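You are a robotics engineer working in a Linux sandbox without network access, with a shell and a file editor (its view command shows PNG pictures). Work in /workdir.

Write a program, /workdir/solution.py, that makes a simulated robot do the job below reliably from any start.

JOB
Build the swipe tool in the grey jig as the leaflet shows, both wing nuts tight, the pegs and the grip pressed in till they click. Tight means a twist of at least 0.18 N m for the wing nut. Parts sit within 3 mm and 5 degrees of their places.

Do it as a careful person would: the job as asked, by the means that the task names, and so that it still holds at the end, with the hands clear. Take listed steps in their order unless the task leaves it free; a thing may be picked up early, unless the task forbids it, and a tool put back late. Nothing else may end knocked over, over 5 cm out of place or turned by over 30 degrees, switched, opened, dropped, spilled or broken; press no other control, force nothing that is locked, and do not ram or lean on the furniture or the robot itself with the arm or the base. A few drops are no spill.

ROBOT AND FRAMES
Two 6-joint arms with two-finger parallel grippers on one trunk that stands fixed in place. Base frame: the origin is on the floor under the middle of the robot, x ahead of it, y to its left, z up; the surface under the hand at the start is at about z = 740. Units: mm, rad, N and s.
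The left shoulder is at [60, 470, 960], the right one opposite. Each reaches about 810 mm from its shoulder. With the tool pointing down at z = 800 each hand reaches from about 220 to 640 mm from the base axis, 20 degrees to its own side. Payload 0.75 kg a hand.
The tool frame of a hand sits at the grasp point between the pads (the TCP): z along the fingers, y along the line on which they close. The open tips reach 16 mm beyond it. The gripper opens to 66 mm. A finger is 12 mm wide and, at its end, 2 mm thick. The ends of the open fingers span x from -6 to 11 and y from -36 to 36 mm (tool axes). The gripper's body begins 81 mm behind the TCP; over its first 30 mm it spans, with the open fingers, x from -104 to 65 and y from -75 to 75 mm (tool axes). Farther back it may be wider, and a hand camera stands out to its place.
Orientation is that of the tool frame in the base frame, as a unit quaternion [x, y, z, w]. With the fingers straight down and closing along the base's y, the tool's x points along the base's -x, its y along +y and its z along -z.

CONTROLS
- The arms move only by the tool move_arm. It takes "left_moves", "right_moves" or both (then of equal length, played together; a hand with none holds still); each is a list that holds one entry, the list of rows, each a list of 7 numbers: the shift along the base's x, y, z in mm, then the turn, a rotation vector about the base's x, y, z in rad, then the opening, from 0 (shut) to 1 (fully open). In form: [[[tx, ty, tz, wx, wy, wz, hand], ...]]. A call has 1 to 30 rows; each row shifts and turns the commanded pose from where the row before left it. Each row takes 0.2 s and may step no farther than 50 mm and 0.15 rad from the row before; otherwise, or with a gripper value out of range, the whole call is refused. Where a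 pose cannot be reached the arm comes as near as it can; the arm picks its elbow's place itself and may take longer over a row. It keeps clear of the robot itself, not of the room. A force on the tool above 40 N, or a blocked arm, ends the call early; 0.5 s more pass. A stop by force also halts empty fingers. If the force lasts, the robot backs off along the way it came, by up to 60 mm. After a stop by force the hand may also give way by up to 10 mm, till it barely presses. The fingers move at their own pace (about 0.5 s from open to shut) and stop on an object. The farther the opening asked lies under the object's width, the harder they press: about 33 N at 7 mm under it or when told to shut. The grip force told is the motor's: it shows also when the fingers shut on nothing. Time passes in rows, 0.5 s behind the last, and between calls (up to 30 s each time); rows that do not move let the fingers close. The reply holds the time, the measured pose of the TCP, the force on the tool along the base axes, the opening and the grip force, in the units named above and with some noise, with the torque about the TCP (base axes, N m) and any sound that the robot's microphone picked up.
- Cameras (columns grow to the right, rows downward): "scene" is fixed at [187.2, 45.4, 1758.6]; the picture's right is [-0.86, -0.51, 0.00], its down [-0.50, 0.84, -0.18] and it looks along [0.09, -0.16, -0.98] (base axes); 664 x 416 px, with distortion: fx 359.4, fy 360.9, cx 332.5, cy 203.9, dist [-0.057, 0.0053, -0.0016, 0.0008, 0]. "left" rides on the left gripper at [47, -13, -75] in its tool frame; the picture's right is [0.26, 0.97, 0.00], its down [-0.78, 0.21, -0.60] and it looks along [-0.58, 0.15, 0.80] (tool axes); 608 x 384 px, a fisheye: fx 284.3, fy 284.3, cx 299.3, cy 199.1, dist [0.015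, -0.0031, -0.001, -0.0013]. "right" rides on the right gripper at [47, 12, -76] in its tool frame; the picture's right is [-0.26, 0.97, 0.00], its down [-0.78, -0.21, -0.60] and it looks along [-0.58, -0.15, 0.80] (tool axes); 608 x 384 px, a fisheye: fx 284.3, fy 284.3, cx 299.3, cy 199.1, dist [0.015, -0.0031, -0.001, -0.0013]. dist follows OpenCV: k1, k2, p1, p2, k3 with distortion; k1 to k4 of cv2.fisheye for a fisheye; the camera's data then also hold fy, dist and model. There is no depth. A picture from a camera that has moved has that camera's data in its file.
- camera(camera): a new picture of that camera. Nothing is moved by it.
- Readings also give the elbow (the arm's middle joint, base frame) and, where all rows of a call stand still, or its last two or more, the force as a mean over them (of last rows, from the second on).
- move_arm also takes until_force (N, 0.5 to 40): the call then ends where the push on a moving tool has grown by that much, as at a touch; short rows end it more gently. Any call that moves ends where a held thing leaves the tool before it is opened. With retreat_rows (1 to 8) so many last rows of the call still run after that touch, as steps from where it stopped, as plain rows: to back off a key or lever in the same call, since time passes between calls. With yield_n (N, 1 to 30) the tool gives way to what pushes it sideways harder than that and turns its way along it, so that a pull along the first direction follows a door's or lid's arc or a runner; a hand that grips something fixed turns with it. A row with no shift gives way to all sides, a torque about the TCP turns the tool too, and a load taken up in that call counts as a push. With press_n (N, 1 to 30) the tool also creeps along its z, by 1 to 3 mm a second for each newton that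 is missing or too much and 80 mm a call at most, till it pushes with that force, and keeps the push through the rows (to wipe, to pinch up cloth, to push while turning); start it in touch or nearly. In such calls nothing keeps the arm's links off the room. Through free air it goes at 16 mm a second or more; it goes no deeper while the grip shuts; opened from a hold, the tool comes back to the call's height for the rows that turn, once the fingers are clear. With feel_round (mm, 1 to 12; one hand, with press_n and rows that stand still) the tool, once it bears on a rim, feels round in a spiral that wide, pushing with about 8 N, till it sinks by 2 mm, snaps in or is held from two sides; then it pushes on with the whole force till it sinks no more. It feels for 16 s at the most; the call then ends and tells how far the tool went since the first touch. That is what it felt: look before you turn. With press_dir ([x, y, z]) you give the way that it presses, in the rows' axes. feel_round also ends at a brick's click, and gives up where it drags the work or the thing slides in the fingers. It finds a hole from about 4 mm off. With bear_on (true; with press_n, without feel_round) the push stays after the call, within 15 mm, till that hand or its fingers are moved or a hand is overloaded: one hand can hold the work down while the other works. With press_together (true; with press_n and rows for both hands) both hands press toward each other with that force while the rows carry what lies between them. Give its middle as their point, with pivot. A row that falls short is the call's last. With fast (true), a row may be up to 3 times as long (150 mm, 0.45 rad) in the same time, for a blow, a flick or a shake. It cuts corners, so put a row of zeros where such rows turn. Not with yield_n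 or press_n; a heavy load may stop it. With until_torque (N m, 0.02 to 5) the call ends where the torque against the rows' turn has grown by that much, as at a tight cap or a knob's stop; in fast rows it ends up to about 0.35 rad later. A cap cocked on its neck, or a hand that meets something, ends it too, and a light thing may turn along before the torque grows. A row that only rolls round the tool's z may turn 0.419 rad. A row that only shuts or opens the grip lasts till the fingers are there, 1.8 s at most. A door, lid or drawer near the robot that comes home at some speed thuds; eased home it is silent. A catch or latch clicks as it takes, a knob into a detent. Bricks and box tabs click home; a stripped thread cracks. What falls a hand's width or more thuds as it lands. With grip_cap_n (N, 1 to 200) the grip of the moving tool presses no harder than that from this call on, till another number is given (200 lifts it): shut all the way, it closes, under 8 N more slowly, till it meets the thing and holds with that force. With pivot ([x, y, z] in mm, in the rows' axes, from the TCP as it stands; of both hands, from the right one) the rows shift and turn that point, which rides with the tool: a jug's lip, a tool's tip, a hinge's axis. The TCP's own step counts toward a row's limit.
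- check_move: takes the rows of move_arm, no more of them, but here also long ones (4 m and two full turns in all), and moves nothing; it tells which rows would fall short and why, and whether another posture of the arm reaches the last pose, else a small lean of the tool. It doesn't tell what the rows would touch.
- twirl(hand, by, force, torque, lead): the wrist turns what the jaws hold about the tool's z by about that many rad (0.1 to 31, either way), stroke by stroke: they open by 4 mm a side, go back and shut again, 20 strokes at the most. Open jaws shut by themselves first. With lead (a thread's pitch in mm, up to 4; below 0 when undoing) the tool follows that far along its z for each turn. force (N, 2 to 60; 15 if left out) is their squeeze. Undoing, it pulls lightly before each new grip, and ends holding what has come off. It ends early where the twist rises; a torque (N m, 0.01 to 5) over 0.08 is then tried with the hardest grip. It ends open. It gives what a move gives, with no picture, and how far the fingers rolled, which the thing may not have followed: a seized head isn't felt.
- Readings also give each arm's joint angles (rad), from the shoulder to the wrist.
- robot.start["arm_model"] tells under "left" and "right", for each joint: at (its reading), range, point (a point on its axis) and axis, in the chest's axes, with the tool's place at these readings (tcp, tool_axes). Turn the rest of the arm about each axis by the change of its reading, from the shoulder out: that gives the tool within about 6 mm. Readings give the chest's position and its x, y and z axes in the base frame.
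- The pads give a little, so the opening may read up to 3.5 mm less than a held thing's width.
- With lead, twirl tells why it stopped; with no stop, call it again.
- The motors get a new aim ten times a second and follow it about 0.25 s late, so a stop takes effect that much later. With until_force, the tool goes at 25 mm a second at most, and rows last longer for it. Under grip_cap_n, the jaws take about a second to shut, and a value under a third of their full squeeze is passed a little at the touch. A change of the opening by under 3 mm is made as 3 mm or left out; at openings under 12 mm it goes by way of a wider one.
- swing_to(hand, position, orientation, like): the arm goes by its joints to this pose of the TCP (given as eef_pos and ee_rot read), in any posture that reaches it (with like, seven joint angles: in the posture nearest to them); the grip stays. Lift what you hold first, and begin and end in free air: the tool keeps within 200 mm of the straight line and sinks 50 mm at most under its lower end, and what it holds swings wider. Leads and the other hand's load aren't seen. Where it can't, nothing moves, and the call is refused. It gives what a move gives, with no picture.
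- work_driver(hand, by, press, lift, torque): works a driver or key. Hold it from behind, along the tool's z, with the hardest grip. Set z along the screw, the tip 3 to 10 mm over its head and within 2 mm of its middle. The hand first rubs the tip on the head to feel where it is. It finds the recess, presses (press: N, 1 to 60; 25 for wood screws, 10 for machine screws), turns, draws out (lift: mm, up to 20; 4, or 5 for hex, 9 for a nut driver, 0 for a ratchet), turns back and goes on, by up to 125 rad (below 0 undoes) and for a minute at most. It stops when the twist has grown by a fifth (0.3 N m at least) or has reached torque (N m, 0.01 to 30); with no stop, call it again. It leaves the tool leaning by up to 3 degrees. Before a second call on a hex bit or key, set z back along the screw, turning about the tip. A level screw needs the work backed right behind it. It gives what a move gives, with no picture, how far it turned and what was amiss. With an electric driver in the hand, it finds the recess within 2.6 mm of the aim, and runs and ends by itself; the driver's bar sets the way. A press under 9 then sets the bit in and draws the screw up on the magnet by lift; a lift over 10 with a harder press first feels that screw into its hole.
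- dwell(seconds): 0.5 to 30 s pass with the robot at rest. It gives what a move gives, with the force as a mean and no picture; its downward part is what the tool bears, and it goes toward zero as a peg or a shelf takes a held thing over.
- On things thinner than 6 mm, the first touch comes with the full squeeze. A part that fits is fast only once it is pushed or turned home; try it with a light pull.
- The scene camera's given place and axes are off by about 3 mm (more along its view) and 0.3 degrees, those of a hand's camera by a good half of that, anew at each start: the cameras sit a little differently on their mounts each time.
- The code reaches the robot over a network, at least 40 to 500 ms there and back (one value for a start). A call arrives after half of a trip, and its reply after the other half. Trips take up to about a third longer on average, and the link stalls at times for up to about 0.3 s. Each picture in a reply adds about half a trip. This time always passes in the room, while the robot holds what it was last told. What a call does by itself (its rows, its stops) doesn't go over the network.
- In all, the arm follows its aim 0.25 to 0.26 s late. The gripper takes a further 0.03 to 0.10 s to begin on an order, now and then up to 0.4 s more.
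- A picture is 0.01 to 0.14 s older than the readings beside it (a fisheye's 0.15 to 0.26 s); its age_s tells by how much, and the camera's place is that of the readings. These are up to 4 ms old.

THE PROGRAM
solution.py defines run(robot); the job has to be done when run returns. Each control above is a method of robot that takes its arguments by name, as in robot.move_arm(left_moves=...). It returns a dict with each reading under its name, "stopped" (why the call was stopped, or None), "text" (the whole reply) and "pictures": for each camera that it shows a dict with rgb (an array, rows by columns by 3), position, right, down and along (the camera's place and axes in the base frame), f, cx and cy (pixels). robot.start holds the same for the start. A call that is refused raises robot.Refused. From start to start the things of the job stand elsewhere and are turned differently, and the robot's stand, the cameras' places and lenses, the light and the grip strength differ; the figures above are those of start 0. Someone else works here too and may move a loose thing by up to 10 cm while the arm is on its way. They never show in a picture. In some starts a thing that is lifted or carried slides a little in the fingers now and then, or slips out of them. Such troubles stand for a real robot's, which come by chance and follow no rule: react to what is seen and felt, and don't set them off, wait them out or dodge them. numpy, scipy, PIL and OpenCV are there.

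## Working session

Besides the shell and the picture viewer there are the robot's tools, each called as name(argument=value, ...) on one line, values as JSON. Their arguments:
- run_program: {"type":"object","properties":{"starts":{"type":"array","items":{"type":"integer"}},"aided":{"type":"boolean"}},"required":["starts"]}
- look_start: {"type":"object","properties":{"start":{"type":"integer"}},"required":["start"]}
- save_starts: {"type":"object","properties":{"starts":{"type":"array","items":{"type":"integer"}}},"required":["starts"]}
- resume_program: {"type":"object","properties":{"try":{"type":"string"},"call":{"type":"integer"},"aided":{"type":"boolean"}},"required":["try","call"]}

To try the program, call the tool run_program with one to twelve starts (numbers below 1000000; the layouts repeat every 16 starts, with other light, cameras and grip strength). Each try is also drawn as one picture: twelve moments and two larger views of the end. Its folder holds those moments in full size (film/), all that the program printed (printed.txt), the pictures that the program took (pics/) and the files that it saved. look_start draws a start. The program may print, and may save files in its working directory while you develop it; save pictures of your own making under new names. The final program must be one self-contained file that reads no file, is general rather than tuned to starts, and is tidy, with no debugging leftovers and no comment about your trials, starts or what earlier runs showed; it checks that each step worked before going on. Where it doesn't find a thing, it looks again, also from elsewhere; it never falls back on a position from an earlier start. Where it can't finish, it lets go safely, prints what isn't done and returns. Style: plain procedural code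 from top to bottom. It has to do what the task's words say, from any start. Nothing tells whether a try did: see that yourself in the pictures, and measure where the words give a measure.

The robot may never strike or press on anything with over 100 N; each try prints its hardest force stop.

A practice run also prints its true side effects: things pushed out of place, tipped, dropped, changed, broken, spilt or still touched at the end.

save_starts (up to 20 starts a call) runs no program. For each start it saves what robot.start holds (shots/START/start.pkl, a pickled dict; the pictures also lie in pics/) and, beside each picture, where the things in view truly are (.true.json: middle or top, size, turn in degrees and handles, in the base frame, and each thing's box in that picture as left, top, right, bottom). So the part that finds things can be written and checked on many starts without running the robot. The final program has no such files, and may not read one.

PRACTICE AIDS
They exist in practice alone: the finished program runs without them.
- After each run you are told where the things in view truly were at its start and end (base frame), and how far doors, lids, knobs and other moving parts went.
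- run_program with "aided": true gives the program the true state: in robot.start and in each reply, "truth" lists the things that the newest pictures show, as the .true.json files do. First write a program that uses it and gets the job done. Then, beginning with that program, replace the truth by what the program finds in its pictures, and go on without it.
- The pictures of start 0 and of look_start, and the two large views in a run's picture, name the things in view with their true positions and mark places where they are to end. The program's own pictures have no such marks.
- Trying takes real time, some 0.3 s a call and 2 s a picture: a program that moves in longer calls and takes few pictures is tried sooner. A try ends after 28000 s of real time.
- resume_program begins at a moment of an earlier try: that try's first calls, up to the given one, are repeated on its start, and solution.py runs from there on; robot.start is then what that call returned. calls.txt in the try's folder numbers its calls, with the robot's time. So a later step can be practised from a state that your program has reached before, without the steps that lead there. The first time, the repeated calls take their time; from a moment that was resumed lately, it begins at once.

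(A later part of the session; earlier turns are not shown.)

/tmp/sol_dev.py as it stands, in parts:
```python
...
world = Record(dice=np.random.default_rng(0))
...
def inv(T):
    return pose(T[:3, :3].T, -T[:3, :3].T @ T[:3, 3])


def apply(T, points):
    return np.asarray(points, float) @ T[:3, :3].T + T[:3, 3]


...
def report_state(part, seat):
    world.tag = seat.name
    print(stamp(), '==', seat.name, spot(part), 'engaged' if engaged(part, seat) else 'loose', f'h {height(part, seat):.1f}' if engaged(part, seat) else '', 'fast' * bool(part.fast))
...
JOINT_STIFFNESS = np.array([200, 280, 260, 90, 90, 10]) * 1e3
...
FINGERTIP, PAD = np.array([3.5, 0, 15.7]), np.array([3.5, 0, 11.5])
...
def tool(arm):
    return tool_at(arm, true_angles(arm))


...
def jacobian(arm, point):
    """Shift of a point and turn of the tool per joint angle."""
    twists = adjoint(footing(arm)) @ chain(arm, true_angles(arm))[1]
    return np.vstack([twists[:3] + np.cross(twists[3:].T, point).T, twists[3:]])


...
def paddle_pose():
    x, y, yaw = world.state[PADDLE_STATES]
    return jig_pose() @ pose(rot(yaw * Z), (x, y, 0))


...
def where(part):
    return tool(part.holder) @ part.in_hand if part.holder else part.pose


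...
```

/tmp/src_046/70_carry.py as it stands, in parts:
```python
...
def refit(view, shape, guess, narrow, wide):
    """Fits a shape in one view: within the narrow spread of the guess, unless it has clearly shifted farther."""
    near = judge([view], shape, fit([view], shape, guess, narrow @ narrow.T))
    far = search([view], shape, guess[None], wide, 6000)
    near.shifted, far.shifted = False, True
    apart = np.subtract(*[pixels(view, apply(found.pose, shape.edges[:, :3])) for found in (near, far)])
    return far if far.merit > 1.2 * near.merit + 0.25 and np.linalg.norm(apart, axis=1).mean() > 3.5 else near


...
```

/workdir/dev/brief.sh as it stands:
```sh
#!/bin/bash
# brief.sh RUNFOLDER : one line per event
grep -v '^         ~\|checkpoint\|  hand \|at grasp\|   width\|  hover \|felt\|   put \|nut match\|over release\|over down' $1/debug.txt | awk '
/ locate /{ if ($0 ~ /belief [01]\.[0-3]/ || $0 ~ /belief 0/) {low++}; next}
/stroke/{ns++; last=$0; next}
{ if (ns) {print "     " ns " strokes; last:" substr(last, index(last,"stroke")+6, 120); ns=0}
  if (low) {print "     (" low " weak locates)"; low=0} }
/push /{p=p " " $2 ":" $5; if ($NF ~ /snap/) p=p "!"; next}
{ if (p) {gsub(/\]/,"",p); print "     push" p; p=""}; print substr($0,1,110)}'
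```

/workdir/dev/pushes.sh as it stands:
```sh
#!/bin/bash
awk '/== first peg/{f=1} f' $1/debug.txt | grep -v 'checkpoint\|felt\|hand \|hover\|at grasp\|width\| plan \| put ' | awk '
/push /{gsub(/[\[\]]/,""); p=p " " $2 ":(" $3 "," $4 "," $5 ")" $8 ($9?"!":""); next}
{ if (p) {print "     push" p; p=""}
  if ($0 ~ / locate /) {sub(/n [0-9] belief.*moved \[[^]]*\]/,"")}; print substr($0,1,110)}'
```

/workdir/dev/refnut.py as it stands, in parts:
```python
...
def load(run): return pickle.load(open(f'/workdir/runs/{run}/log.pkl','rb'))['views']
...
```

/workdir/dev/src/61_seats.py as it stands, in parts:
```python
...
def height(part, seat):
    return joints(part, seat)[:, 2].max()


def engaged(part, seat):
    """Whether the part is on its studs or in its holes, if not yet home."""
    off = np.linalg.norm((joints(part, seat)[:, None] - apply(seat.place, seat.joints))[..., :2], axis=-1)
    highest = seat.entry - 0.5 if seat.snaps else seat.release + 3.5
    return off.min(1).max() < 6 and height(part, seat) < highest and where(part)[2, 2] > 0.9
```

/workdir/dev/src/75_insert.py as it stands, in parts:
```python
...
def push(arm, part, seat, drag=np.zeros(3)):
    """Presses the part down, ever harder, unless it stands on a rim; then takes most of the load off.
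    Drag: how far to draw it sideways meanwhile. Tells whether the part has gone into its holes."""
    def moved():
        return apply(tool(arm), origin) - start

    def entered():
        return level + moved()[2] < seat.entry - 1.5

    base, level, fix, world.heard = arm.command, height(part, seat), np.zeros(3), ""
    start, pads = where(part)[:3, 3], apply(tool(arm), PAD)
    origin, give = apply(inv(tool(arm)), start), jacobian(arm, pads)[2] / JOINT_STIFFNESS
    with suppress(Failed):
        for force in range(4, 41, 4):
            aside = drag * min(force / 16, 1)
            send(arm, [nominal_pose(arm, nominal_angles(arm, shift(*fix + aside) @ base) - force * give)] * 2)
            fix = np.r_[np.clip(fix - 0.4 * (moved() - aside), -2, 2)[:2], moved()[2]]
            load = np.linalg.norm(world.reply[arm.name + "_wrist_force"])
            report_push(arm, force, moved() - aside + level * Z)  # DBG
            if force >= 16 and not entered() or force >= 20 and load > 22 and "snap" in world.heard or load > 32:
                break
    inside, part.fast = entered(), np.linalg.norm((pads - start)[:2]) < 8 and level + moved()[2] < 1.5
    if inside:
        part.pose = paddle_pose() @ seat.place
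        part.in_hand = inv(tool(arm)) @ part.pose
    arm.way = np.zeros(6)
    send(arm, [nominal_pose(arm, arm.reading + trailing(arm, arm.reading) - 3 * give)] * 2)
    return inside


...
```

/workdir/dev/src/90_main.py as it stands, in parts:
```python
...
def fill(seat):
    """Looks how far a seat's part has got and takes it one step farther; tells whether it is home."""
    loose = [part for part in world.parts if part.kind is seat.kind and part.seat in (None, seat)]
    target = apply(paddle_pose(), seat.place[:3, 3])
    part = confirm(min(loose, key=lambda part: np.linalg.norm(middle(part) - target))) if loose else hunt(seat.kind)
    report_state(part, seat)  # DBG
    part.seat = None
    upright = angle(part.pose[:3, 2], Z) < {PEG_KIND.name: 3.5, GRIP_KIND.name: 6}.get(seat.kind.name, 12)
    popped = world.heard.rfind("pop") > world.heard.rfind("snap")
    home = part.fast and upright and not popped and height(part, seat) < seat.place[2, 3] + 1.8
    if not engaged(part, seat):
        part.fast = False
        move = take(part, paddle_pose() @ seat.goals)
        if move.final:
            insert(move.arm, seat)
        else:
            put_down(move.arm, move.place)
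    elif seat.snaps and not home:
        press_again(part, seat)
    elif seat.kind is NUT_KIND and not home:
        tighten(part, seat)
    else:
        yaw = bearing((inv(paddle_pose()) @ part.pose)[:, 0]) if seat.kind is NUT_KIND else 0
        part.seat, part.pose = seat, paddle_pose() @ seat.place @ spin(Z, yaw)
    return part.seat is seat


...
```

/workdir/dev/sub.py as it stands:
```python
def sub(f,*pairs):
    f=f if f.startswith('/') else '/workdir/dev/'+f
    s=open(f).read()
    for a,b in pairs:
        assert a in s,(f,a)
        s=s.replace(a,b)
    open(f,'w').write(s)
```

```bash
cd /workdir/dev; cat src/62_stock.py src/64_locate.py src/65_plan.py
```

```text
# ---------------------------------------------------------------- finding the things on the table

GROUND, SCALE = np.array([(-260, -520), (330, 520)]), 1.25


def overhead(level):
    """The survey's views merged as seen from above, so high over the table: edge field and colours."""
    if level in world.layers:
        return world.layers[level]
    points = grid(*(jig_pose()[:2, 3] + GROUND), TABLE + level, SCALE)
    total, weights = np.zeros(points.shape[:2] + (5,), np.float32), np.full(points.shape[:2] + (1,), 1e-4, np.float32)
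    for view in world.views:
        eye = view.pose[:3, 3]
        near = np.ix_(abs(points[:, 0, 1] - eye[1]) < 260, abs(points[0, :, 0] - eye[0]) < 260)
        colours, valid = plan_view(view, points[near])
        for thing in world.furniture:
            if thing.shape is LEAFLET:
                valid[valid] = ~hidden(points[near][valid], eye, LEAFLET, thing.pose, 0)
        if valid.sum() > 500:
            weight = np.float32(valid * unit(eye - points[near])[..., 2] ** 6)[..., None]
            total[near] += weight * np.dstack([edge_field(colours, valid, 0.01), balanced(colours, valid)])
            weights[near] += weight
    world.layers[level] = Record(points=points, field=total[..., :2] / (weights + 0.02), colours=total[..., 2:] / weights)
    return world.layers[level]


def outline_stencil(kind, T):
    """Edge field of the kind as seen from above, for correlating."""
    E = kind.shape.edges[outlining(kind.shape.edges, apply(inv(T), 1e4 * Z))]
    cells, (u, v, _) = apply(T, E[:, :3])[:, :2] / SCALE, (E[:, 3:6] @ T[:3, :3].T).T
    half = int(abs(cells).max()) + 1
    stencil = np.zeros((2 * half + 1, 2 * half + 1, 2), np.float32)
    np.add.at(stencil, tuple((cells[:, ::-1].round().astype(int) + half).T), np.c_[v * v - u * u, -2 * u * v])
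    return stencil / len(E)


def likely_places(kind, count):
    """Where the merged views look most like the kind: poses of its middle, and their scores."""
    step = np.degrees((4 if kind.long else 2) / kind.levers.max())
    headings = np.arange(-25, 25, step) if kind is LEAFLET_KIND else np.arange(0, 180 if kind.long else 360, step)
    best, merit = np.zeros(overhead(7).field.shape), 0
    for level in kind.levels:
        layer = overhead(level)
        weight = np.float32(kind.stands_out(layer.colours) * allowed(kind, layer.points))
        field = cv2.split(ridges(layer.field, 1.5 if kind.long else 0.7))
        for T in kind.lies[:len(kind.rests)]:
            for heading in headings:
                stencil = cv2.split(outline_stencil(kind, spin(Z, heading) @ T))
                score = weight * sum(cv2.filter2D(a, -1, b) for a, b in zip(field, stencil))
                best[score > merit], merit = (level, heading), np.maximum(merit, score)
    if not kind.long:
        merit -= np.maximum(*[cv2.morphologyEx(merit, cv2.MORPH_OPEN, np.ones(size)) for size in ((1, 45), (45, 1))])
    places = []
    for _ in range(count):
        cell = np.unravel_index(merit.argmax(), merit.shape)
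        places.append((shift(*layer.points[cell][:2], TABLE + best[cell][0]) @ spin(Z, best[cell][1]), merit[cell]))
        merit[np.linalg.norm(layer.points - layer.points[cell], axis=-1) < 16] = -1
    return places


def allowed(kind, points):
    """Where the middle of such a thing can be: the leaflet behind the jig, the block beside it, a part on something."""
    if kind is LEAFLET_KIND:
        return apply(inv(jig_pose()), points)[..., 0] > 40
    if kind.grasps is None:
        return distance(points * (1, 1, 0) + TABLE * Z, fixtures()) > 30
    room = distance(points, obstacles())
    return room > -3 if kind.long else (room > 2) & (room < 12)


def best_views(point, count):
    """The survey's nearest and steepest views of a point."""
    def shows(view):
        uv = pixels(view, point)
        return in_frame(view, uv, 25) and free_pixels(view)[int(uv[1]), int(uv[0])]

    views = sorted(world.views, key=lambda view: np.linalg.norm((view.pose[:3, 3] - point) * (1, 1, 0.6)))
    views = list(filter(shows, views))[:count]
    for view in views:
        view.covers = covers(view)
    return views


def spread_of(kind, reach, turning):
    return np.diag(np.r_[reach, reach, reach, np.minimum(turning, reach / kind.levers)])


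def resting(kind, point):
    """Odds for poses of a small part near the point: it rests on something, but neither in it nor on the leaflet."""
    things = [(shape, T) for shape, T in obstacles() if shape is not kind.shape and distance(point, [(shape, T)]) < 40]
    leaflet = [(shape, T) for shape, T in things if shape is LEAFLET]
    points = kind.shape.edges[::len(kind.shape.edges) // 40, :3]

    def odds(poses):
        placed = points @ poses[..., :3, :3].swapaxes(-1, -2) + poses[..., None, :3, 3]
        room = np.maximum(distance(placed, things), -10 * (points[:, 2] > -0.5)).min(-1)  # a pin may be in a hole
        misfit = (abs(room - 0.4) - 1.8).clip(0)
        return np.exp(-(misfit / 3) ** 2) * (distance(placed.mean(-2), leaflet) > 12)
    return odds if kind.grasps and not kind.long else lambda poses: 1


def seek(kind, place, views, count=12000):
    """Best fit of the kind, however it lies, with its middle near the place."""
    turns, spread = spins(15), spread_of(kind, 3.5, 0.17)
    if kind is LEAFLET_KIND:
        turns, spread = np.array([shift(0, y, 0) for y in range(-200, 201, 10)]), spread * (1, 2, 1, 0.3, 0.3, 1)
    elif kind.long:
        slides = range(-21, 22, 7) if kind.grasps else [0]
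        turns = np.vstack([spins(180) @ shift(*kind.along * slide) for slide in slides])
    return search(views, kind.shape, (place @ turns[:, None] @ kind.lies).reshape(-1, 4, 4), spread, count,
                  resting(kind, place[:3, 3]))


def find(kind):
    """What may be things of the kind in the survey's views, the likeliest first."""
    leads = []
    for place, score in likely_places(kind, 4 if kind.long else 14):
        views = best_views(place[:3, 3], 8 if kind.long else 4)
        if views:
            found = seek(kind, place, views, 6000)
            leads.append(Record(kind=kind, shape=kind.shape, pose=plain(kind, found.pose), merit=found.merit,
                                rank=found.merit * max(score, 0) ** 0.4, holder=None, seat=None, fast=False))
    return sorted(leads, key=lambda lead: -(lead.merit if kind.long else lead.rank))
SURE = 1.4


def pinpoint(kind, guess, views):
    """Best fit of the kind at the guess, or lying any other way close by; a belief over 1 means that it is there."""
    best = search(views, kind.shape, guess[None], spread_of(kind, 1.5, 0.1), 2000, resting(kind, guess[:3, 3]))
    for _ in range(2):
        place = shift(*apply(best.pose, kind.middle)) @ spin(Z, bearing(best.pose[:, 0]))
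        best = max(best, seek(kind, place, views), key=lambda found: found.merit)
    best.belief = min(best.match / 0.12, best.merit / np.sqrt(1.2 * len(views)), (best.share / 0.53) ** 2)
    best.belief *= 0.8 ** sum(np.linalg.norm(apply(best.pose, kind.middle) - point) < 10 for point in world.blanks)
    return best


def locate(part, arm=None):
    """Takes close-ups of where the part is thought to be, more of them in doubt; tells whether it is there."""
    kind, part.seen_by = part.kind, arm or nearest_arm(middle(part))
    views, best = [], Record(pose=part.pose)
    for yaws in ((0, -65, 65), (125, 30, -125)):
        views += close_ups(part.seen_by, apply(best.pose, kind.middle), 150 if kind.long else 115, yaws)
        if not views:
            return False
        best = pinpoint(kind, best.pose, views)
        report_locate(part, best, views)  # DBG
        if not 0.75 < best.belief < SURE:
            break
    if best.belief > 1:
        part.pose, part.belief = plain(kind, best.pose), best.belief
    return best.belief > 1


def gather(kind):
    """Adds what is missing of a kind to the stock, where the survey shows it and close-ups bear it out."""
    def is_new(lead):
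        return all(np.linalg.norm(middle(lead) - middle(part)) > 12 for part in world.parts)

    missing, found = sum(seat.kind is kind for seat in SEATS) - sum(part.kind is kind for part in world.parts), []
    for lead in find(kind)[:3 + 2 * missing]:
        if sum(part.belief > SURE for part in found) < missing and is_new(lead) and locate(lead) and is_new(lead):
            found.append(lead)
            world.parts.append(lead)
    found.sort(key=lambda part: -part.belief)
    world.parts = [part for part in world.parts if part not in found[missing:]]
    return found[:missing]


def take_stock():
    """Surveys the table and finds the leaflet, the block, the parts, and the rest that the strips lie on."""
    survey(apply(jig_pose(), (-30, 0, 0)), 140, 3)
    world.furniture = [lead for lead in find(LEAFLET_KIND)[:1] if lead.merit > 3.5] or world.furniture
    world.layers = {}
    world.furniture += [lead for lead in find(BLOCK_KIND)[:1] if lead.merit > 4]
    strips = [part for kind in (SHEET_KIND, RUBBER_KIND, BAR_KIND) for part in gather(kind) if part.pose[2, 3] > TABLE + 15]
    if strips:
        centre = np.mean([middle(part) for part in strips], 0)
        T = shift(*centre[:2], TABLE) @ spin(Z, bearing(strips[0].pose[:, 1]))
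        found = fit(best_views(centre, 8), REST, T, doubt(T, 5, 0.3, 0.2, 1))
        world.furniture.append(Record(shape=REST, pose=found.pose, holder=None))
    for kind in (GRIP_KIND, NUT_KIND, PEG_KIND):
        gather(kind)


def hunt(kind, last_seen=None):
    """Looks for a missing part with new pictures: round where it was last seen, then all over the table."""
    everywhere = apply(jig_pose(), (-30, 0, 0)) + world.dice.uniform(-40, 40, 3)
    for area in [(last_seen, 85, 1), (everywhere, 120, 4)][last_seen is None:]:
        world.views = []
        survey(*area)
        for part in gather(kind):
            return part
    world.blanks = []
    raise Failed(f"a {kind.name} is nowhere to be seen")


def confirm(part):
    """The part, located anew wherever it has got to."""
    if locate(part):
        return part
    world.parts.remove(part)
    return hunt(part.kind, middle(part))
# ---------------------------------------------------------------- planning a part's way to its seat

def hold_costs(arm, part, places, grasps, room, graze=0.0):
    """Cost of holding the part at each place by each grasp, with the fingers shut on it, and opened by so much room."""
    tools = places[:, None] @ grasps.poses
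    openings = np.tile(np.minimum(grasps.widths[:, None] + (0, room), FULL_OPEN), (len(places), 1))
    comfort = ease(arm, tools.reshape(-1, 4, 4), openings, obstacles(part)).reshape(tools.shape[:2])
    cost = 3 / (1 + comfort.clip(0)) - 2 * comfort.clip(None, 0) + 3 * abs(tools[..., 2, 1])
    cost += 4 * (1 + tools[..., 2, 2]) ** 2
    for T in world.misses:
        cost += 4 * np.exp(-(((tools - T) * (2, 2, 2, 0.07)) ** 2).sum((2, 3)))
    return np.where(comfort > -graze, cost, np.inf)


def either_hand(part, *question):
    return np.array([hold_costs(arm, part, *question) for arm in world.arms])


def best_few(grasps, costs, count):
    """The grasps of least cost for either hand, and those costs."""
    few = costs.min((0, 1)).argsort()[:np.clip((costs.min((0, 1)) < 100).sum(), 1, count)]
    return Record(poses=grasps.poses[few], widths=grasps.widths[few]), costs[..., few]


def grounded(kind, T):
    """An attitude as a pose that has the kind's middle over the origin, and its lowest point at zero."""
    return shift(*-apply(T, kind.middle)[:2], -apply(T, kind.points)[:, 2].min()) @ T


def staging_spots(part, attitude):
    """Free spots to lay the part down between two grasps: on the jig, or on the table round it."""
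    spots = [(x, y, PLATE_TOP) for x in (-70, -100) for y in (-62, 62)] + [(x, y, JIG_FOOT) for x in (-120, -40) for y in (-170, 170)]
    if np.ptp(part.kind.points[:, 1]) > 100:
        spots.append((-90, 0, 0))
    spots = jig_pose() @ np.array([shift(*spot) @ spin(Z, yaw) for spot in spots for yaw in range(0, 360, 15)])
    places = spots @ grounded(part.kind, attitude)
    points = part.kind.shape.edges[::4, :3] @ places[:, :3, :3].swapaxes(1, 2) + places[:, None, :3, 3]
    room = distance(points + 6 * Z, obstacles(part)).min(1)
    return spots[room >= min(5, room.max())]


def staging_places(part, attitude):
    return staging_spots(part, attitude) @ grounded(part.kind, attitude)


def purchase(part, grasps):
    """For each grasp, how far the widest of what lies between the fingers is well within the pads' outline (0 to 1)."""
    points = np.float32(part.shape.edges[::1 + len(part.shape.edges) // 400, :3])
    x, y, z = np.moveaxis((points - np.float32(grasps[:, None, :3, 3])) @ np.float32(grasps[:, :3, :3]), -1, 0)
    x0, x1 = [np.interp(z, FINGER_SECTIONS[:, 0], FINGER_SECTIONS[:, k]) for k in (1, 2)]
    inside = np.minimum(FINGERTIP[2] - z, np.minimum(x - x0, x1 - x))
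    spans = np.array([np.where(inside > margin, y, -99).max(1) - np.where(inside > margin, y, 99).min(1)
                      for margin in (-3, 0, 1.5, 3)]).clip(0)
    return spans[1:].mean(0) / (spans[0] + 1e-6)


def loose_grasps(part):
    """Grasps from any side and at any depth, which leave it to the part to settle between the pads."""
    points, middle, axes = apply(part.pose, part.kind.points), apply(part.pose, part.kind.middle), part.pose[:3, :3].T
    low, top, rows = points[:, 2].min(), points[:, 2].max(), []
    for skew in range(0, 360, 10):
        heading = bearing(axes[abs(axes[:, 2]).argmin()]) + skew
        along, across = turn(Z, heading).T[:2]
        width, length = 2 * abs((points - middle) @ across).max(), np.ptp(points @ along)
        rows += [(inv(part.pose) @ reaching(middle + side * along, heading, lean, middle[2] - level), width,
                  1.5 + abs(wrap(skew, 90)) / 25 + abs(lean) / 30 + abs(side) / 8 + (level - low) / 5 + 100 * (width > 60))
                 for lean in range(-40, 51, 10) for side in length * np.array([0, -0.2, 0.2, -0.4, 0.4])
                 for level in np.arange(low + 0.8, max(top - 7, low + 1), 3.5) if width < 60 or skew == 0]
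    grasps = make_grasps(rows)
    grasps.costs += 15 * (1 - purchase(part, grasps.poses))
    return grasps


def slants(places):
    """Cost of each place's slant, against the most upright one."""
    slant = np.linalg.norm(places[:, 2, :2], axis=1, keepdims=True)
    return 40 * (slant - slant.min())


def best_place(arm, places):
    """The place that suits the way in which the arm's part now sits in the fingers."""
    grasp = make_grasps([(inv(arm.held.in_hand), arm.width, 0)])
    costs = hold_costs(arm, arm.held, places, grasp, 6, 2) + slants(places)
    if costs.min() == np.inf:
        raise Failed(f"the {arm.held.kind.name} sits badly in the fingers")
    return places[costs.argmin()]


def cheapest(costs, places, grasps, **marks):
    """The move of least cost from a table by arm, place and grasp."""
    a, place, g = np.unravel_index(costs.argmin(), costs.shape)
    return Record(cost=costs.min(), arm=world.arms[a], place=places[place], grasp=grasps.poses[g], width=grasps.widths[g], **marks)


def plan(part, goals):
    """Next move: straight to a goal if one grasp serves for it, else to a place from where one does."""
    kind = part.kind
    start = either_hand(part, part.pose[None], kind.grasps, 10, 1) + kind.grasps.costs
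    if kind is NUT_KIND and part.pose[2, 2] < 0.8:
        start += np.inf  # a lying nut rolls between the pads, so it is stood up first
    finish = either_hand(part, goals, kind.grasps, 6) + slants(goals)
    moves = [cheapest(start + finish, goals, kind.grasps, final=True, loose=False)]
    if moves[0].cost > 5:
        loose = loose_grasps(part)
        takes = [(*best_few(kind.grasps, start, 300), False),
                 (*best_few(loose, either_hand(part, part.pose[None], loose, 6, 4) + loose.costs, 80), True)]
        last, finish = best_few(kind.grasps, finish.min(1, keepdims=True) + kind.grasps.costs, 30)
        for attitude, tips, toll in ((kind.rests[0], kind.tips, 2.5), (part.pose, kind.tips[:1], 7)):
            spots = staging_spots(part, attitude)
            onward = (either_hand(part, spots @ grounded(kind, attitude), last, 10, 1) + finish).min((0, 2))
            onward = np.minimum(onward, world.dice.uniform(14, 18, len(spots)))  # with no way on in sight, chance decides
            for tip in tips:
                places, risk = spots @ grounded(kind, tip @ attitude), angle(tip[:3, 2], Z) / 25
                moves += [cheapest(start + either_hand(part, places, grasps, 10, 2) + onward[:, None] + risk + toll,
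                                   places, grasps, final=False, loose=is_loose) for grasps, start, is_loose in takes]
    move = min(moves, key=lambda move: move.cost)
    if move.cost > 100:
        raise Failed(f"no hand can take the {kind.name} where it lies")
    return move
```

```bash
cd /workdir/dev; ./pushes.sh /workdir/runs/048_start130 | cut -c1-330 | tail -32; grep -h "heard" /workdir/runs/046_start134/calls.txt | head -5; python3 - <<'E'
import pickle,collections
c=collections.Counter()
for r in ['046_start134','046_start135','046_start137','046_start140']:
    L=pickle.load(open(f'/workdir/runs/{r}/log.pkl','rb'))
    for i,t in enumerate(L['trace']):
        x=t['reply']['text']
        if 'heard:' in x: print(r,i,x.partition('heard:')[2].partition('\n')[0], t['reply'][t['arm']+'_wrist_force'])
E
```

```text
   at top [0.4 -0.9 0.3]
     push 4:(0.9,-0.1,4.2)8 8:(1.4,1.3,3.1)11 12:(-0.7,1.4,-0.2)15! 16:(-0.8,0.5,-0.6)22! 20:(-0.9,0.6,-0.8)26!
#743 v185 locate peg l [0 82 11]  tilt 1 true[-0 0 0] tilt 0
#743 v185 == second peg [-0 82 11] engaged h -0.0 fast
TILT 20
#763 v189 locate peg l [0 79 15]  tilt 7 true[-1 0 1] tilt 6
#763 v189 == second peg [0 80 11] engaged h 0.5 fast
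#763 v189 thumb l cost 2.0 lean 40 q2 0.64
   at top [0.1 -0.1 0.5]
     push 4:(0.6,-1.1,0.3)8 8:(0.5,-0.8,-0.0)13 12:(1.0,-0.4,-0.5)18 16:(0.8,-0.6,-0.7)18 20:(0.5,-0.1,-0.9)24
#795 v193 locate peg l [0 82 11]  tilt 1 true[-0 -0 0] tilt 1
#795 v193 == second peg [-0 82 11] engaged h -0.0 fast
TILT 200
   restart in drive [-8.3 5.7 -19.0 -0.1 2.0 -0.2]
#815 v197 locate peg l [1 83 16]  tilt 6 true[-1 0 1] tilt 6
#815 v197 == second peg [0 83 11] engaged h 0.3 fast
#815 v197 thumb l cost 2.0 lean 40 q2 0.68
   at top [1.2 -1.5 0.9]
     push 4:(-0.4,0.6,0.0)10 8:(-0.0,0.6,-0.3)14 12:(-0.6,0.6,-0.8)18 16:(-0.3,1.4,-1.0)23 20:(-0.5,1.5,-1.1)27 24:(-0.8,1.4,-1.3)32
#844 v201 locate peg l [0 82 11]  tilt 1 true[-1 0 0] tilt 0
#844 v201 == second peg [-0 82 11] engaged h -0.1 fast
#853 v204 locate grip r [23 -147 -8]  tilt 35 true[-1 0 -0] tilt 34
#853 v204 == grip [23 -147 -8] loose  
#879 v208 locate grip r [-99 -60 9]  tilt 87 true[-1 0 1] tilt 88
#879 v208 == grip [-99 -56 9] loose  
#910 v213 locate grip r [-98 -62 5]  tilt 36 true[-1 0 0] tilt 34
#910 v213 == grip [-98 -70 4] loose  
#929 v217   over (0, 0) err 0.3 [1.1 1.0 12.1] tilt 0.0 yaw -0.2 F [-0 -1 3] true[1 -0 1] tilt 1
     push 4:(0.0,0.1,5.8)3 8:(-0.2,0.2,5.6)2 12:(-0.6,0.3,4.2)2 16:(-1.3,-0.1,2.6)3 20:(-1.3,0.1,1.0)3 24:(-1.1,0.5,0.3)7 28:(-0.1,0.6,0.3)7 32:(-0.1,0.7,0.2)7 36:(-0.1,0.7,0.2)8 40:(-0.1,0.8,0.1)9
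#943 v217   over release err 0.0 [0.1 0.2 0.3] tilt 0.1 yaw 0.0 F [10 11 -1] true[-1 -0 1] tilt 0
#952 v220 locate grip r [-90 0 7]  tilt 1 true[-1 -0 1] tilt 0
#952 v220 == grip [-90 0 8] engaged h 1.4 fast
046_start134 1098  snap [-2.5, 6.7, 16.0]
046_start134 1145  snap [-5.3, -0.5, 16.9]
046_start134 1184  snap [-0.5, 1.6, 23.3]
046_start135 1030  snap [1.8, 1.2, 13.9]
046_start135 1110  snap [4.4, -2.1, 22.9]
046_start135 1241  snap [6.7, 8.1, 15.4]
046_start135 1246  pop [10.5, 13.5, -1.3]
046_start135 1247  snap [9.3, 11.4, -2.9]
046_start137 1158  snap [-3.0, -0.8, 24.5]
046_start137 1199  snap [6.6, 11.7, 12.3]
046_start137 1284  snap [5.9, 7.5, 20.9]
046_start140 1137  snap [3.7, 4.4, 15.1]
046_start140 1212  snap [-7.3, 3.2, 15.1]
046_start140 1256  snap [-4.3, -6.8, 21.1]
```

```bash
cd /workdir/dev; cat > /tmp/e.py <<'E'
from sub import sub
sub('src/75_insert.py',
('''    base, level, fix, world.heard = arm.command, height(part, seat), np.zeros(3), ""
    start, pads = where(part)[:3, 3], apply(tool(arm), PAD)
    origin, give = apply(inv(tool(arm)), start), jacobian(arm, pads)[2] / JOINT_STIFFNESS
''','''    base, level, start, fix, hardest = arm.command, height(part, seat), where(part)[:3, 3], np.zeros(3), 0
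    origin, give = apply(inv(tool(arm)), start), jacobian(arm, apply(tool(arm), PAD))[2] / JOINT_STIFFNESS
'''),
('''            load = np.linalg.norm(world.reply[arm.name + "_wrist_force"])
''','''            felt = world.reply[arm.name + "_wrist_force"]
            load, hardest = np.linalg.norm(felt), max(hardest, felt[2])
'''),
('''            if force >= 16 and not entered() or force >= 20 and load > 22 and "snap" in world.heard or load > 32:
                break
    inside, part.fast = entered(), np.linalg.norm((pads - start)[:2]) < 8 and level + moved()[2] < 1.5
    if inside:
        part.pose = paddle_pose() @ seat.place
''','''            done = force >= 20 and load > 22 and "snap" in world.heard
            if done or force >= 16 and not entered() or hardest > 30 or load > 37:
                break
    inside = entered()
    if inside:
        part.pose, part.fast = paddle_pose() @ seat.place, part.fast or hardest > 25 and not arm.held
'''))
sub('src/90_main.py',
('''    report_state(part, seat)  # DBG
    part.seat = None
''','''    snap, pop = world.heard.rfind("snap"), world.heard.rfind("pop")
    if seat.snaps and snap != pop:
        part.fast = snap > pop
    part.seat, world.heard = None, ""
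    report_state(part, seat)  # DBG
'''),
('''    popped = world.heard.rfind("pop") > world.heard.rfind("snap")
    home = part.fast and upright and not popped and height''','''    home = part.fast and upright and height'''))
sub('src/61_seats.py',('seat.entry - 0.5 if','seat.entry - 1.2 if'))
sub('src/70_carry.py',
('''    return far if far.merit > 1.2 * near.merit + 0.25 and np.linalg.norm(apart, axis=1).mean() > 3.5 else near
''','''    better = far.merit > 1.2 * near.merit + 0.25 and far.share > near.share - 0.1
    return far if better and np.linalg.norm(apart, axis=1).mean() > 3.5 else near
'''))
E
PYTHONPATH=. python3 /tmp/e.py; cat exp/snaps.py | head -30; python3 build.py full
```

```text
@guarded
def run(robot):
    begin(robot)
    try:
        if not RESUME:
            world.tag = 'cal'
            for arm in world.arms: calibrate_arm(arm)
            pin_jig(); world.tag = 'survey'; take_stock(); checkpoint('stock')
        for k, seat in enumerate(SEATS):
            if seat.snaps and not any(p.seat is seat for p in world.parts):
                persist(fill, seat); checkpoint(f's{k}')
        say('built', world.reply['time_s'], 'calls', world.robot.calls, 'views', len(VIEWS), 'cpu', round(time.process_time()))
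    except (Failed, robot.Refused) as trouble:
        say('GIVEN UP', world.tag, trouble)
    recover()
    for arm in world.arms: park(arm)
2241 lines
```

run_program(starts=[157,158,159,152], aided=true)

```text
start 157: the program ran to its end; ended at 3243 s after 1380 calls; force stops 0; side effects: none; picture: runs/049_start157/film.png
truly, at the start (base frame, mm): swipe sheet middle [462.0, 312.0, 761.0], turned -13.0 degrees; rubber strip middle [448.0, 253.0, 761.0], turned -13.0 degrees; clamp bar middle [436.0, 202.0, 763.0], turned -13.0 degrees; wing nut middle [356.0, -85.0, 747.0], turned -115.0 degrees; wing nut middle [391.0, -229.0, 750.0], turned -160.0 degrees; guide peg middle [384.0, -168.0, 747.0], turned -84.0 degrees; guide peg middle [339.0, -202.0, 747.0], turned 35.0 degrees; teal grip middle [489.0, -319.0, 751.0], turned 100.0 degrees; strip rest middle [450.0, 263.0, 750.0], turned -103.0 degrees; parts block middle [490.0, -190.0, 750.0], turned -90.0 degrees; swipe paddle middle [478.0, 25.0, 768.0], turned -90.0 degrees
truly, at the end (base frame, mm): swipe sheet middle [561.0, 25.0, 762.0], turned -90.0 degrees; rubber strip middle [545.0, 25.0, 764.0], turned 90.0 degrees; clamp bar middle [545.0, 25.0, 769.0], turned -90.0 degrees; wing nut middle [545.0, -11.0, 781.0], turned 140.0 degrees; wing nut middle [545.0, 61.0, 781.0], turned 14.0 degrees; guide peg middle [545.0, -58.0, 769.0], turned -88.0 degrees; guide peg middle [545.0, 107.0, 769.0], turned 71.0 degrees; teal grip middle [455.0, 24.0, 764.0], turned -90.0 degrees; teal t-shirt middle [503.0, -620.0, 770.0], its own corners (two of the hem, then the upper outer ends) [[426.0, -599.0, 742.0], [492.0, -649.0, 745.0], [491.0, -706.0, 741.0], [448.0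, -531.0, 741.0]], the middle of its top edge [602.0, -645.0, 749.0], 17% lying open; strip rest middle [451.0, 263.0, 750.0], turned -103.0 degrees; parts block middle [490.0, -190.0, 750.0], turned -90.0 degrees
built 3225.5 calls 1375 views 238 cpu 200

start 158: the program ran to its end; ended at 2897 s after 1439 calls; force stops 0; side effects: none; picture: runs/049_start158/film.png
truly, at the start (base frame, mm): swipe sheet middle [444.0, 156.0, 761.0], turned 13.0 degrees; rubber strip middle [458.0, 98.0, 761.0], turned 13.0 degrees; clamp bar middle [470.0, 46.0, 763.0], turned 13.0 degrees; wing nut middle [556.0, -306.0, 747.0], turned -170.0 degrees; wing nut middle [328.0, -425.0, 747.0], turned -19.0 degrees; guide peg middle [300.0, -266.0, 747.0], turned 18.0 degrees; guide peg middle [550.0, -79.0, 747.0], turned 31.0 degrees; teal grip middle [390.0, -497.0, 751.0], turned 58.0 degrees; strip rest middle [456.0, 108.0, 750.0], turned -77.0 degrees; parts block middle [440.0, -340.0, 750.0], turned -90.0 degrees; swipe paddle middle [428.0, -125.0, 768.0], turned -90.0 degrees; leaflet middle [779.0, -157.0, 873.0], turned -94.0 degrees
truly, at the end (base frame, mm): swipe sheet middle [511.0, -125.0, 762.0], turned -90.0 degrees; rubber strip middle [495.0, -126.0, 764.0], turned 91.0 degrees; clamp bar middle [494.0, -126.0, 769.0], turned 90.0 degrees; wing nut middle [495.0, -161.0, 781.0], turned -70.0 degrees; wing nut middle [495.0, -89.0, 781.0], turned -70.0 degrees; guide peg middle [494.0, -43.0, 769.0], turned 160.0 degrees; guide peg middle [495.0, -207.0, 769.0], turned -92.0 degrees; teal grip middle [405.0, -125.0, 764.0], turned 90.0 degrees; parts block middle [440.0, -340.0, 750.0], turned -90.0 degrees; teal t-shirt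 middle [453.0, -770.0, 770.0], its own corners (two of the hem, then the upper outer ends) [[376.0, -749.0, 742.0], [442.0, -799.0, 745.0], [441.0, -856.0, 741.0], [398.0, -681.0, 741.0]], the middle of its top edge [552.0, -795.0, 749.0], 17% lying open; swipe paddle middle [427.0, -125.0, 768.0], turned -90.0 degrees; strip rest middle [456.0, 107.0, 750.0], turned -77.0 degrees
built 2881.5 calls 1434 views 248 cpu 217

start 159: the program ran to its end; ended at 2995 s after 1519 calls; force stops 0; side effects: none; picture: runs/049_start159/film.png
truly, at the start (base frame, mm): swipe sheet middle [408.0, 274.0, 761.0], turned -1.0 degrees; rubber strip middle [407.0, 214.0, 761.0], turned -1.0 degrees; clamp bar middle [406.0, 161.0, 763.0], turned -1.0 degrees; wing nut middle [505.0, -312.0, 761.0], turned -144.0 degrees; wing nut middle [590.0, -98.0, 747.0], turned -122.0 degrees; guide peg middle [572.0, -287.0, 747.0], turned -151.0 degrees; guide peg middle [559.0, -214.0, 747.0], turned -9.0 degrees; teal grip middle [298.0, -257.0, 754.0], turned 49.0 degrees; strip rest middle [407.0, 224.0, 750.0], turned -91.0 degrees; swipe paddle middle [428.0, -25.0, 768.0], turned -90.0 degrees; parts block middle [416.0, -259.0, 750.0], turned -88.0 degrees
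truly, at the end (base frame, mm): swipe sheet middle [510.0, -24.0, 762.0], turned -90.0 degrees; rubber strip middle [494.0, -24.0, 764.0], turned -90.0 degrees; clamp bar middle [494.0, -24.0, 769.0], turned -89.0 degrees; wing nut middle [495.0, 12.0, 781.0], turned 93.0 degrees; wing nut middle [495.0, -60.0, 781.0], turned 95.0 degrees; guide peg middle [495.0, 58.0, 769.0], turned -174.0 degrees; guide peg middle [495.0, -106.0, 769.0], turned -109.0 degrees; teal grip middle [405.0, -25.0, 764.0], turned 90.0 degrees; parts block middle [413.0, -258.0, 750.0], turned -88.0 degrees; teal t-shirt middle [453.0, -670.0, 770.0], its own corners (two of the hem, then the upper outer ends) [[376.0, -649.0, 742.0], [442.0, -699.0, 745.0], [441.0, -756.0, 741.0], [398.0, -581.0, 741.0]], the middle of its top edge [552.0, -695.0, 749.0], 17% lying open; strip rest middle [407.0, 224.0, 750.0], turned -91.0 degrees
built 2980.5 calls 1514 views 258 cpu 233

start 152: the program ran to its end; ended at 3584 s after 1625 calls; force stops 0; side effects: none; picture: runs/049_start152/film.png
truly, at the start (base frame, mm): swipe sheet middle [332.0, 191.0, 761.0], turned 4.0 degrees; rubber strip middle [336.0, 132.0, 761.0], turned 4.0 degrees; clamp bar middle [340.0, 79.0, 763.0], turned 4.0 degrees; wing nut middle [297.0, -138.0, 747.0], turned -91.0 degrees; wing nut middle [551.0, -272.0, 747.0], turned 131.0 degrees; guide peg middle [526.0, -395.0, 747.0], turned 161.0 degrees; guide peg middle [308.0, -335.0, 747.0], turned 29.0 degrees; teal grip middle [555.0, -11.0, 750.0], turned 10.0 degrees; parts block middle [438.0, -298.0, 750.0], turned -94.0 degrees; strip rest middle [335.0, 142.0, 750.0], turned -86.0 degrees; swipe paddle middle [428.0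, -75.0, 768.0], turned -90.0 degrees
truly, at the end (base frame, mm): swipe sheet middle [510.0, -75.0, 762.0], turned -90.0 degrees; rubber strip middle [494.0, -75.0, 764.0], turned 90.0 degrees; clamp bar middle [495.0, -76.0, 769.0], turned 90.0 degrees; wing nut middle [495.0, -111.0, 781.0], turned 110.0 degrees; wing nut middle [495.0, -39.0, 781.0], turned 118.0 degrees; guide peg middle [495.0, -157.0, 769.0], turned -76.0 degrees; guide peg middle [495.0, 7.0, 769.0], turned -180.0 degrees; teal grip middle [405.0, -75.0, 764.0], turned -90.0 degrees; parts block middle [438.0, -298.0, 750.0], turned -94.0 degrees; teal t-shirt middle [453.0, -720.0, 770.0], its own corners (two of the hem, then the upper outer ends) [[376.0, -699.0, 742.0], [442.0, -749.0, 745.0], [441.0, -806.0, 741.0], [398.0, -631.0, 741.0]], the middle of its top edge [552.0, -745.0, 749.0], 17% lying open; strip rest middle [335.0, 142.0, 750.0], turned -86.0 degrees
built 3568.4 calls 1620 views 292 cpu 250
```

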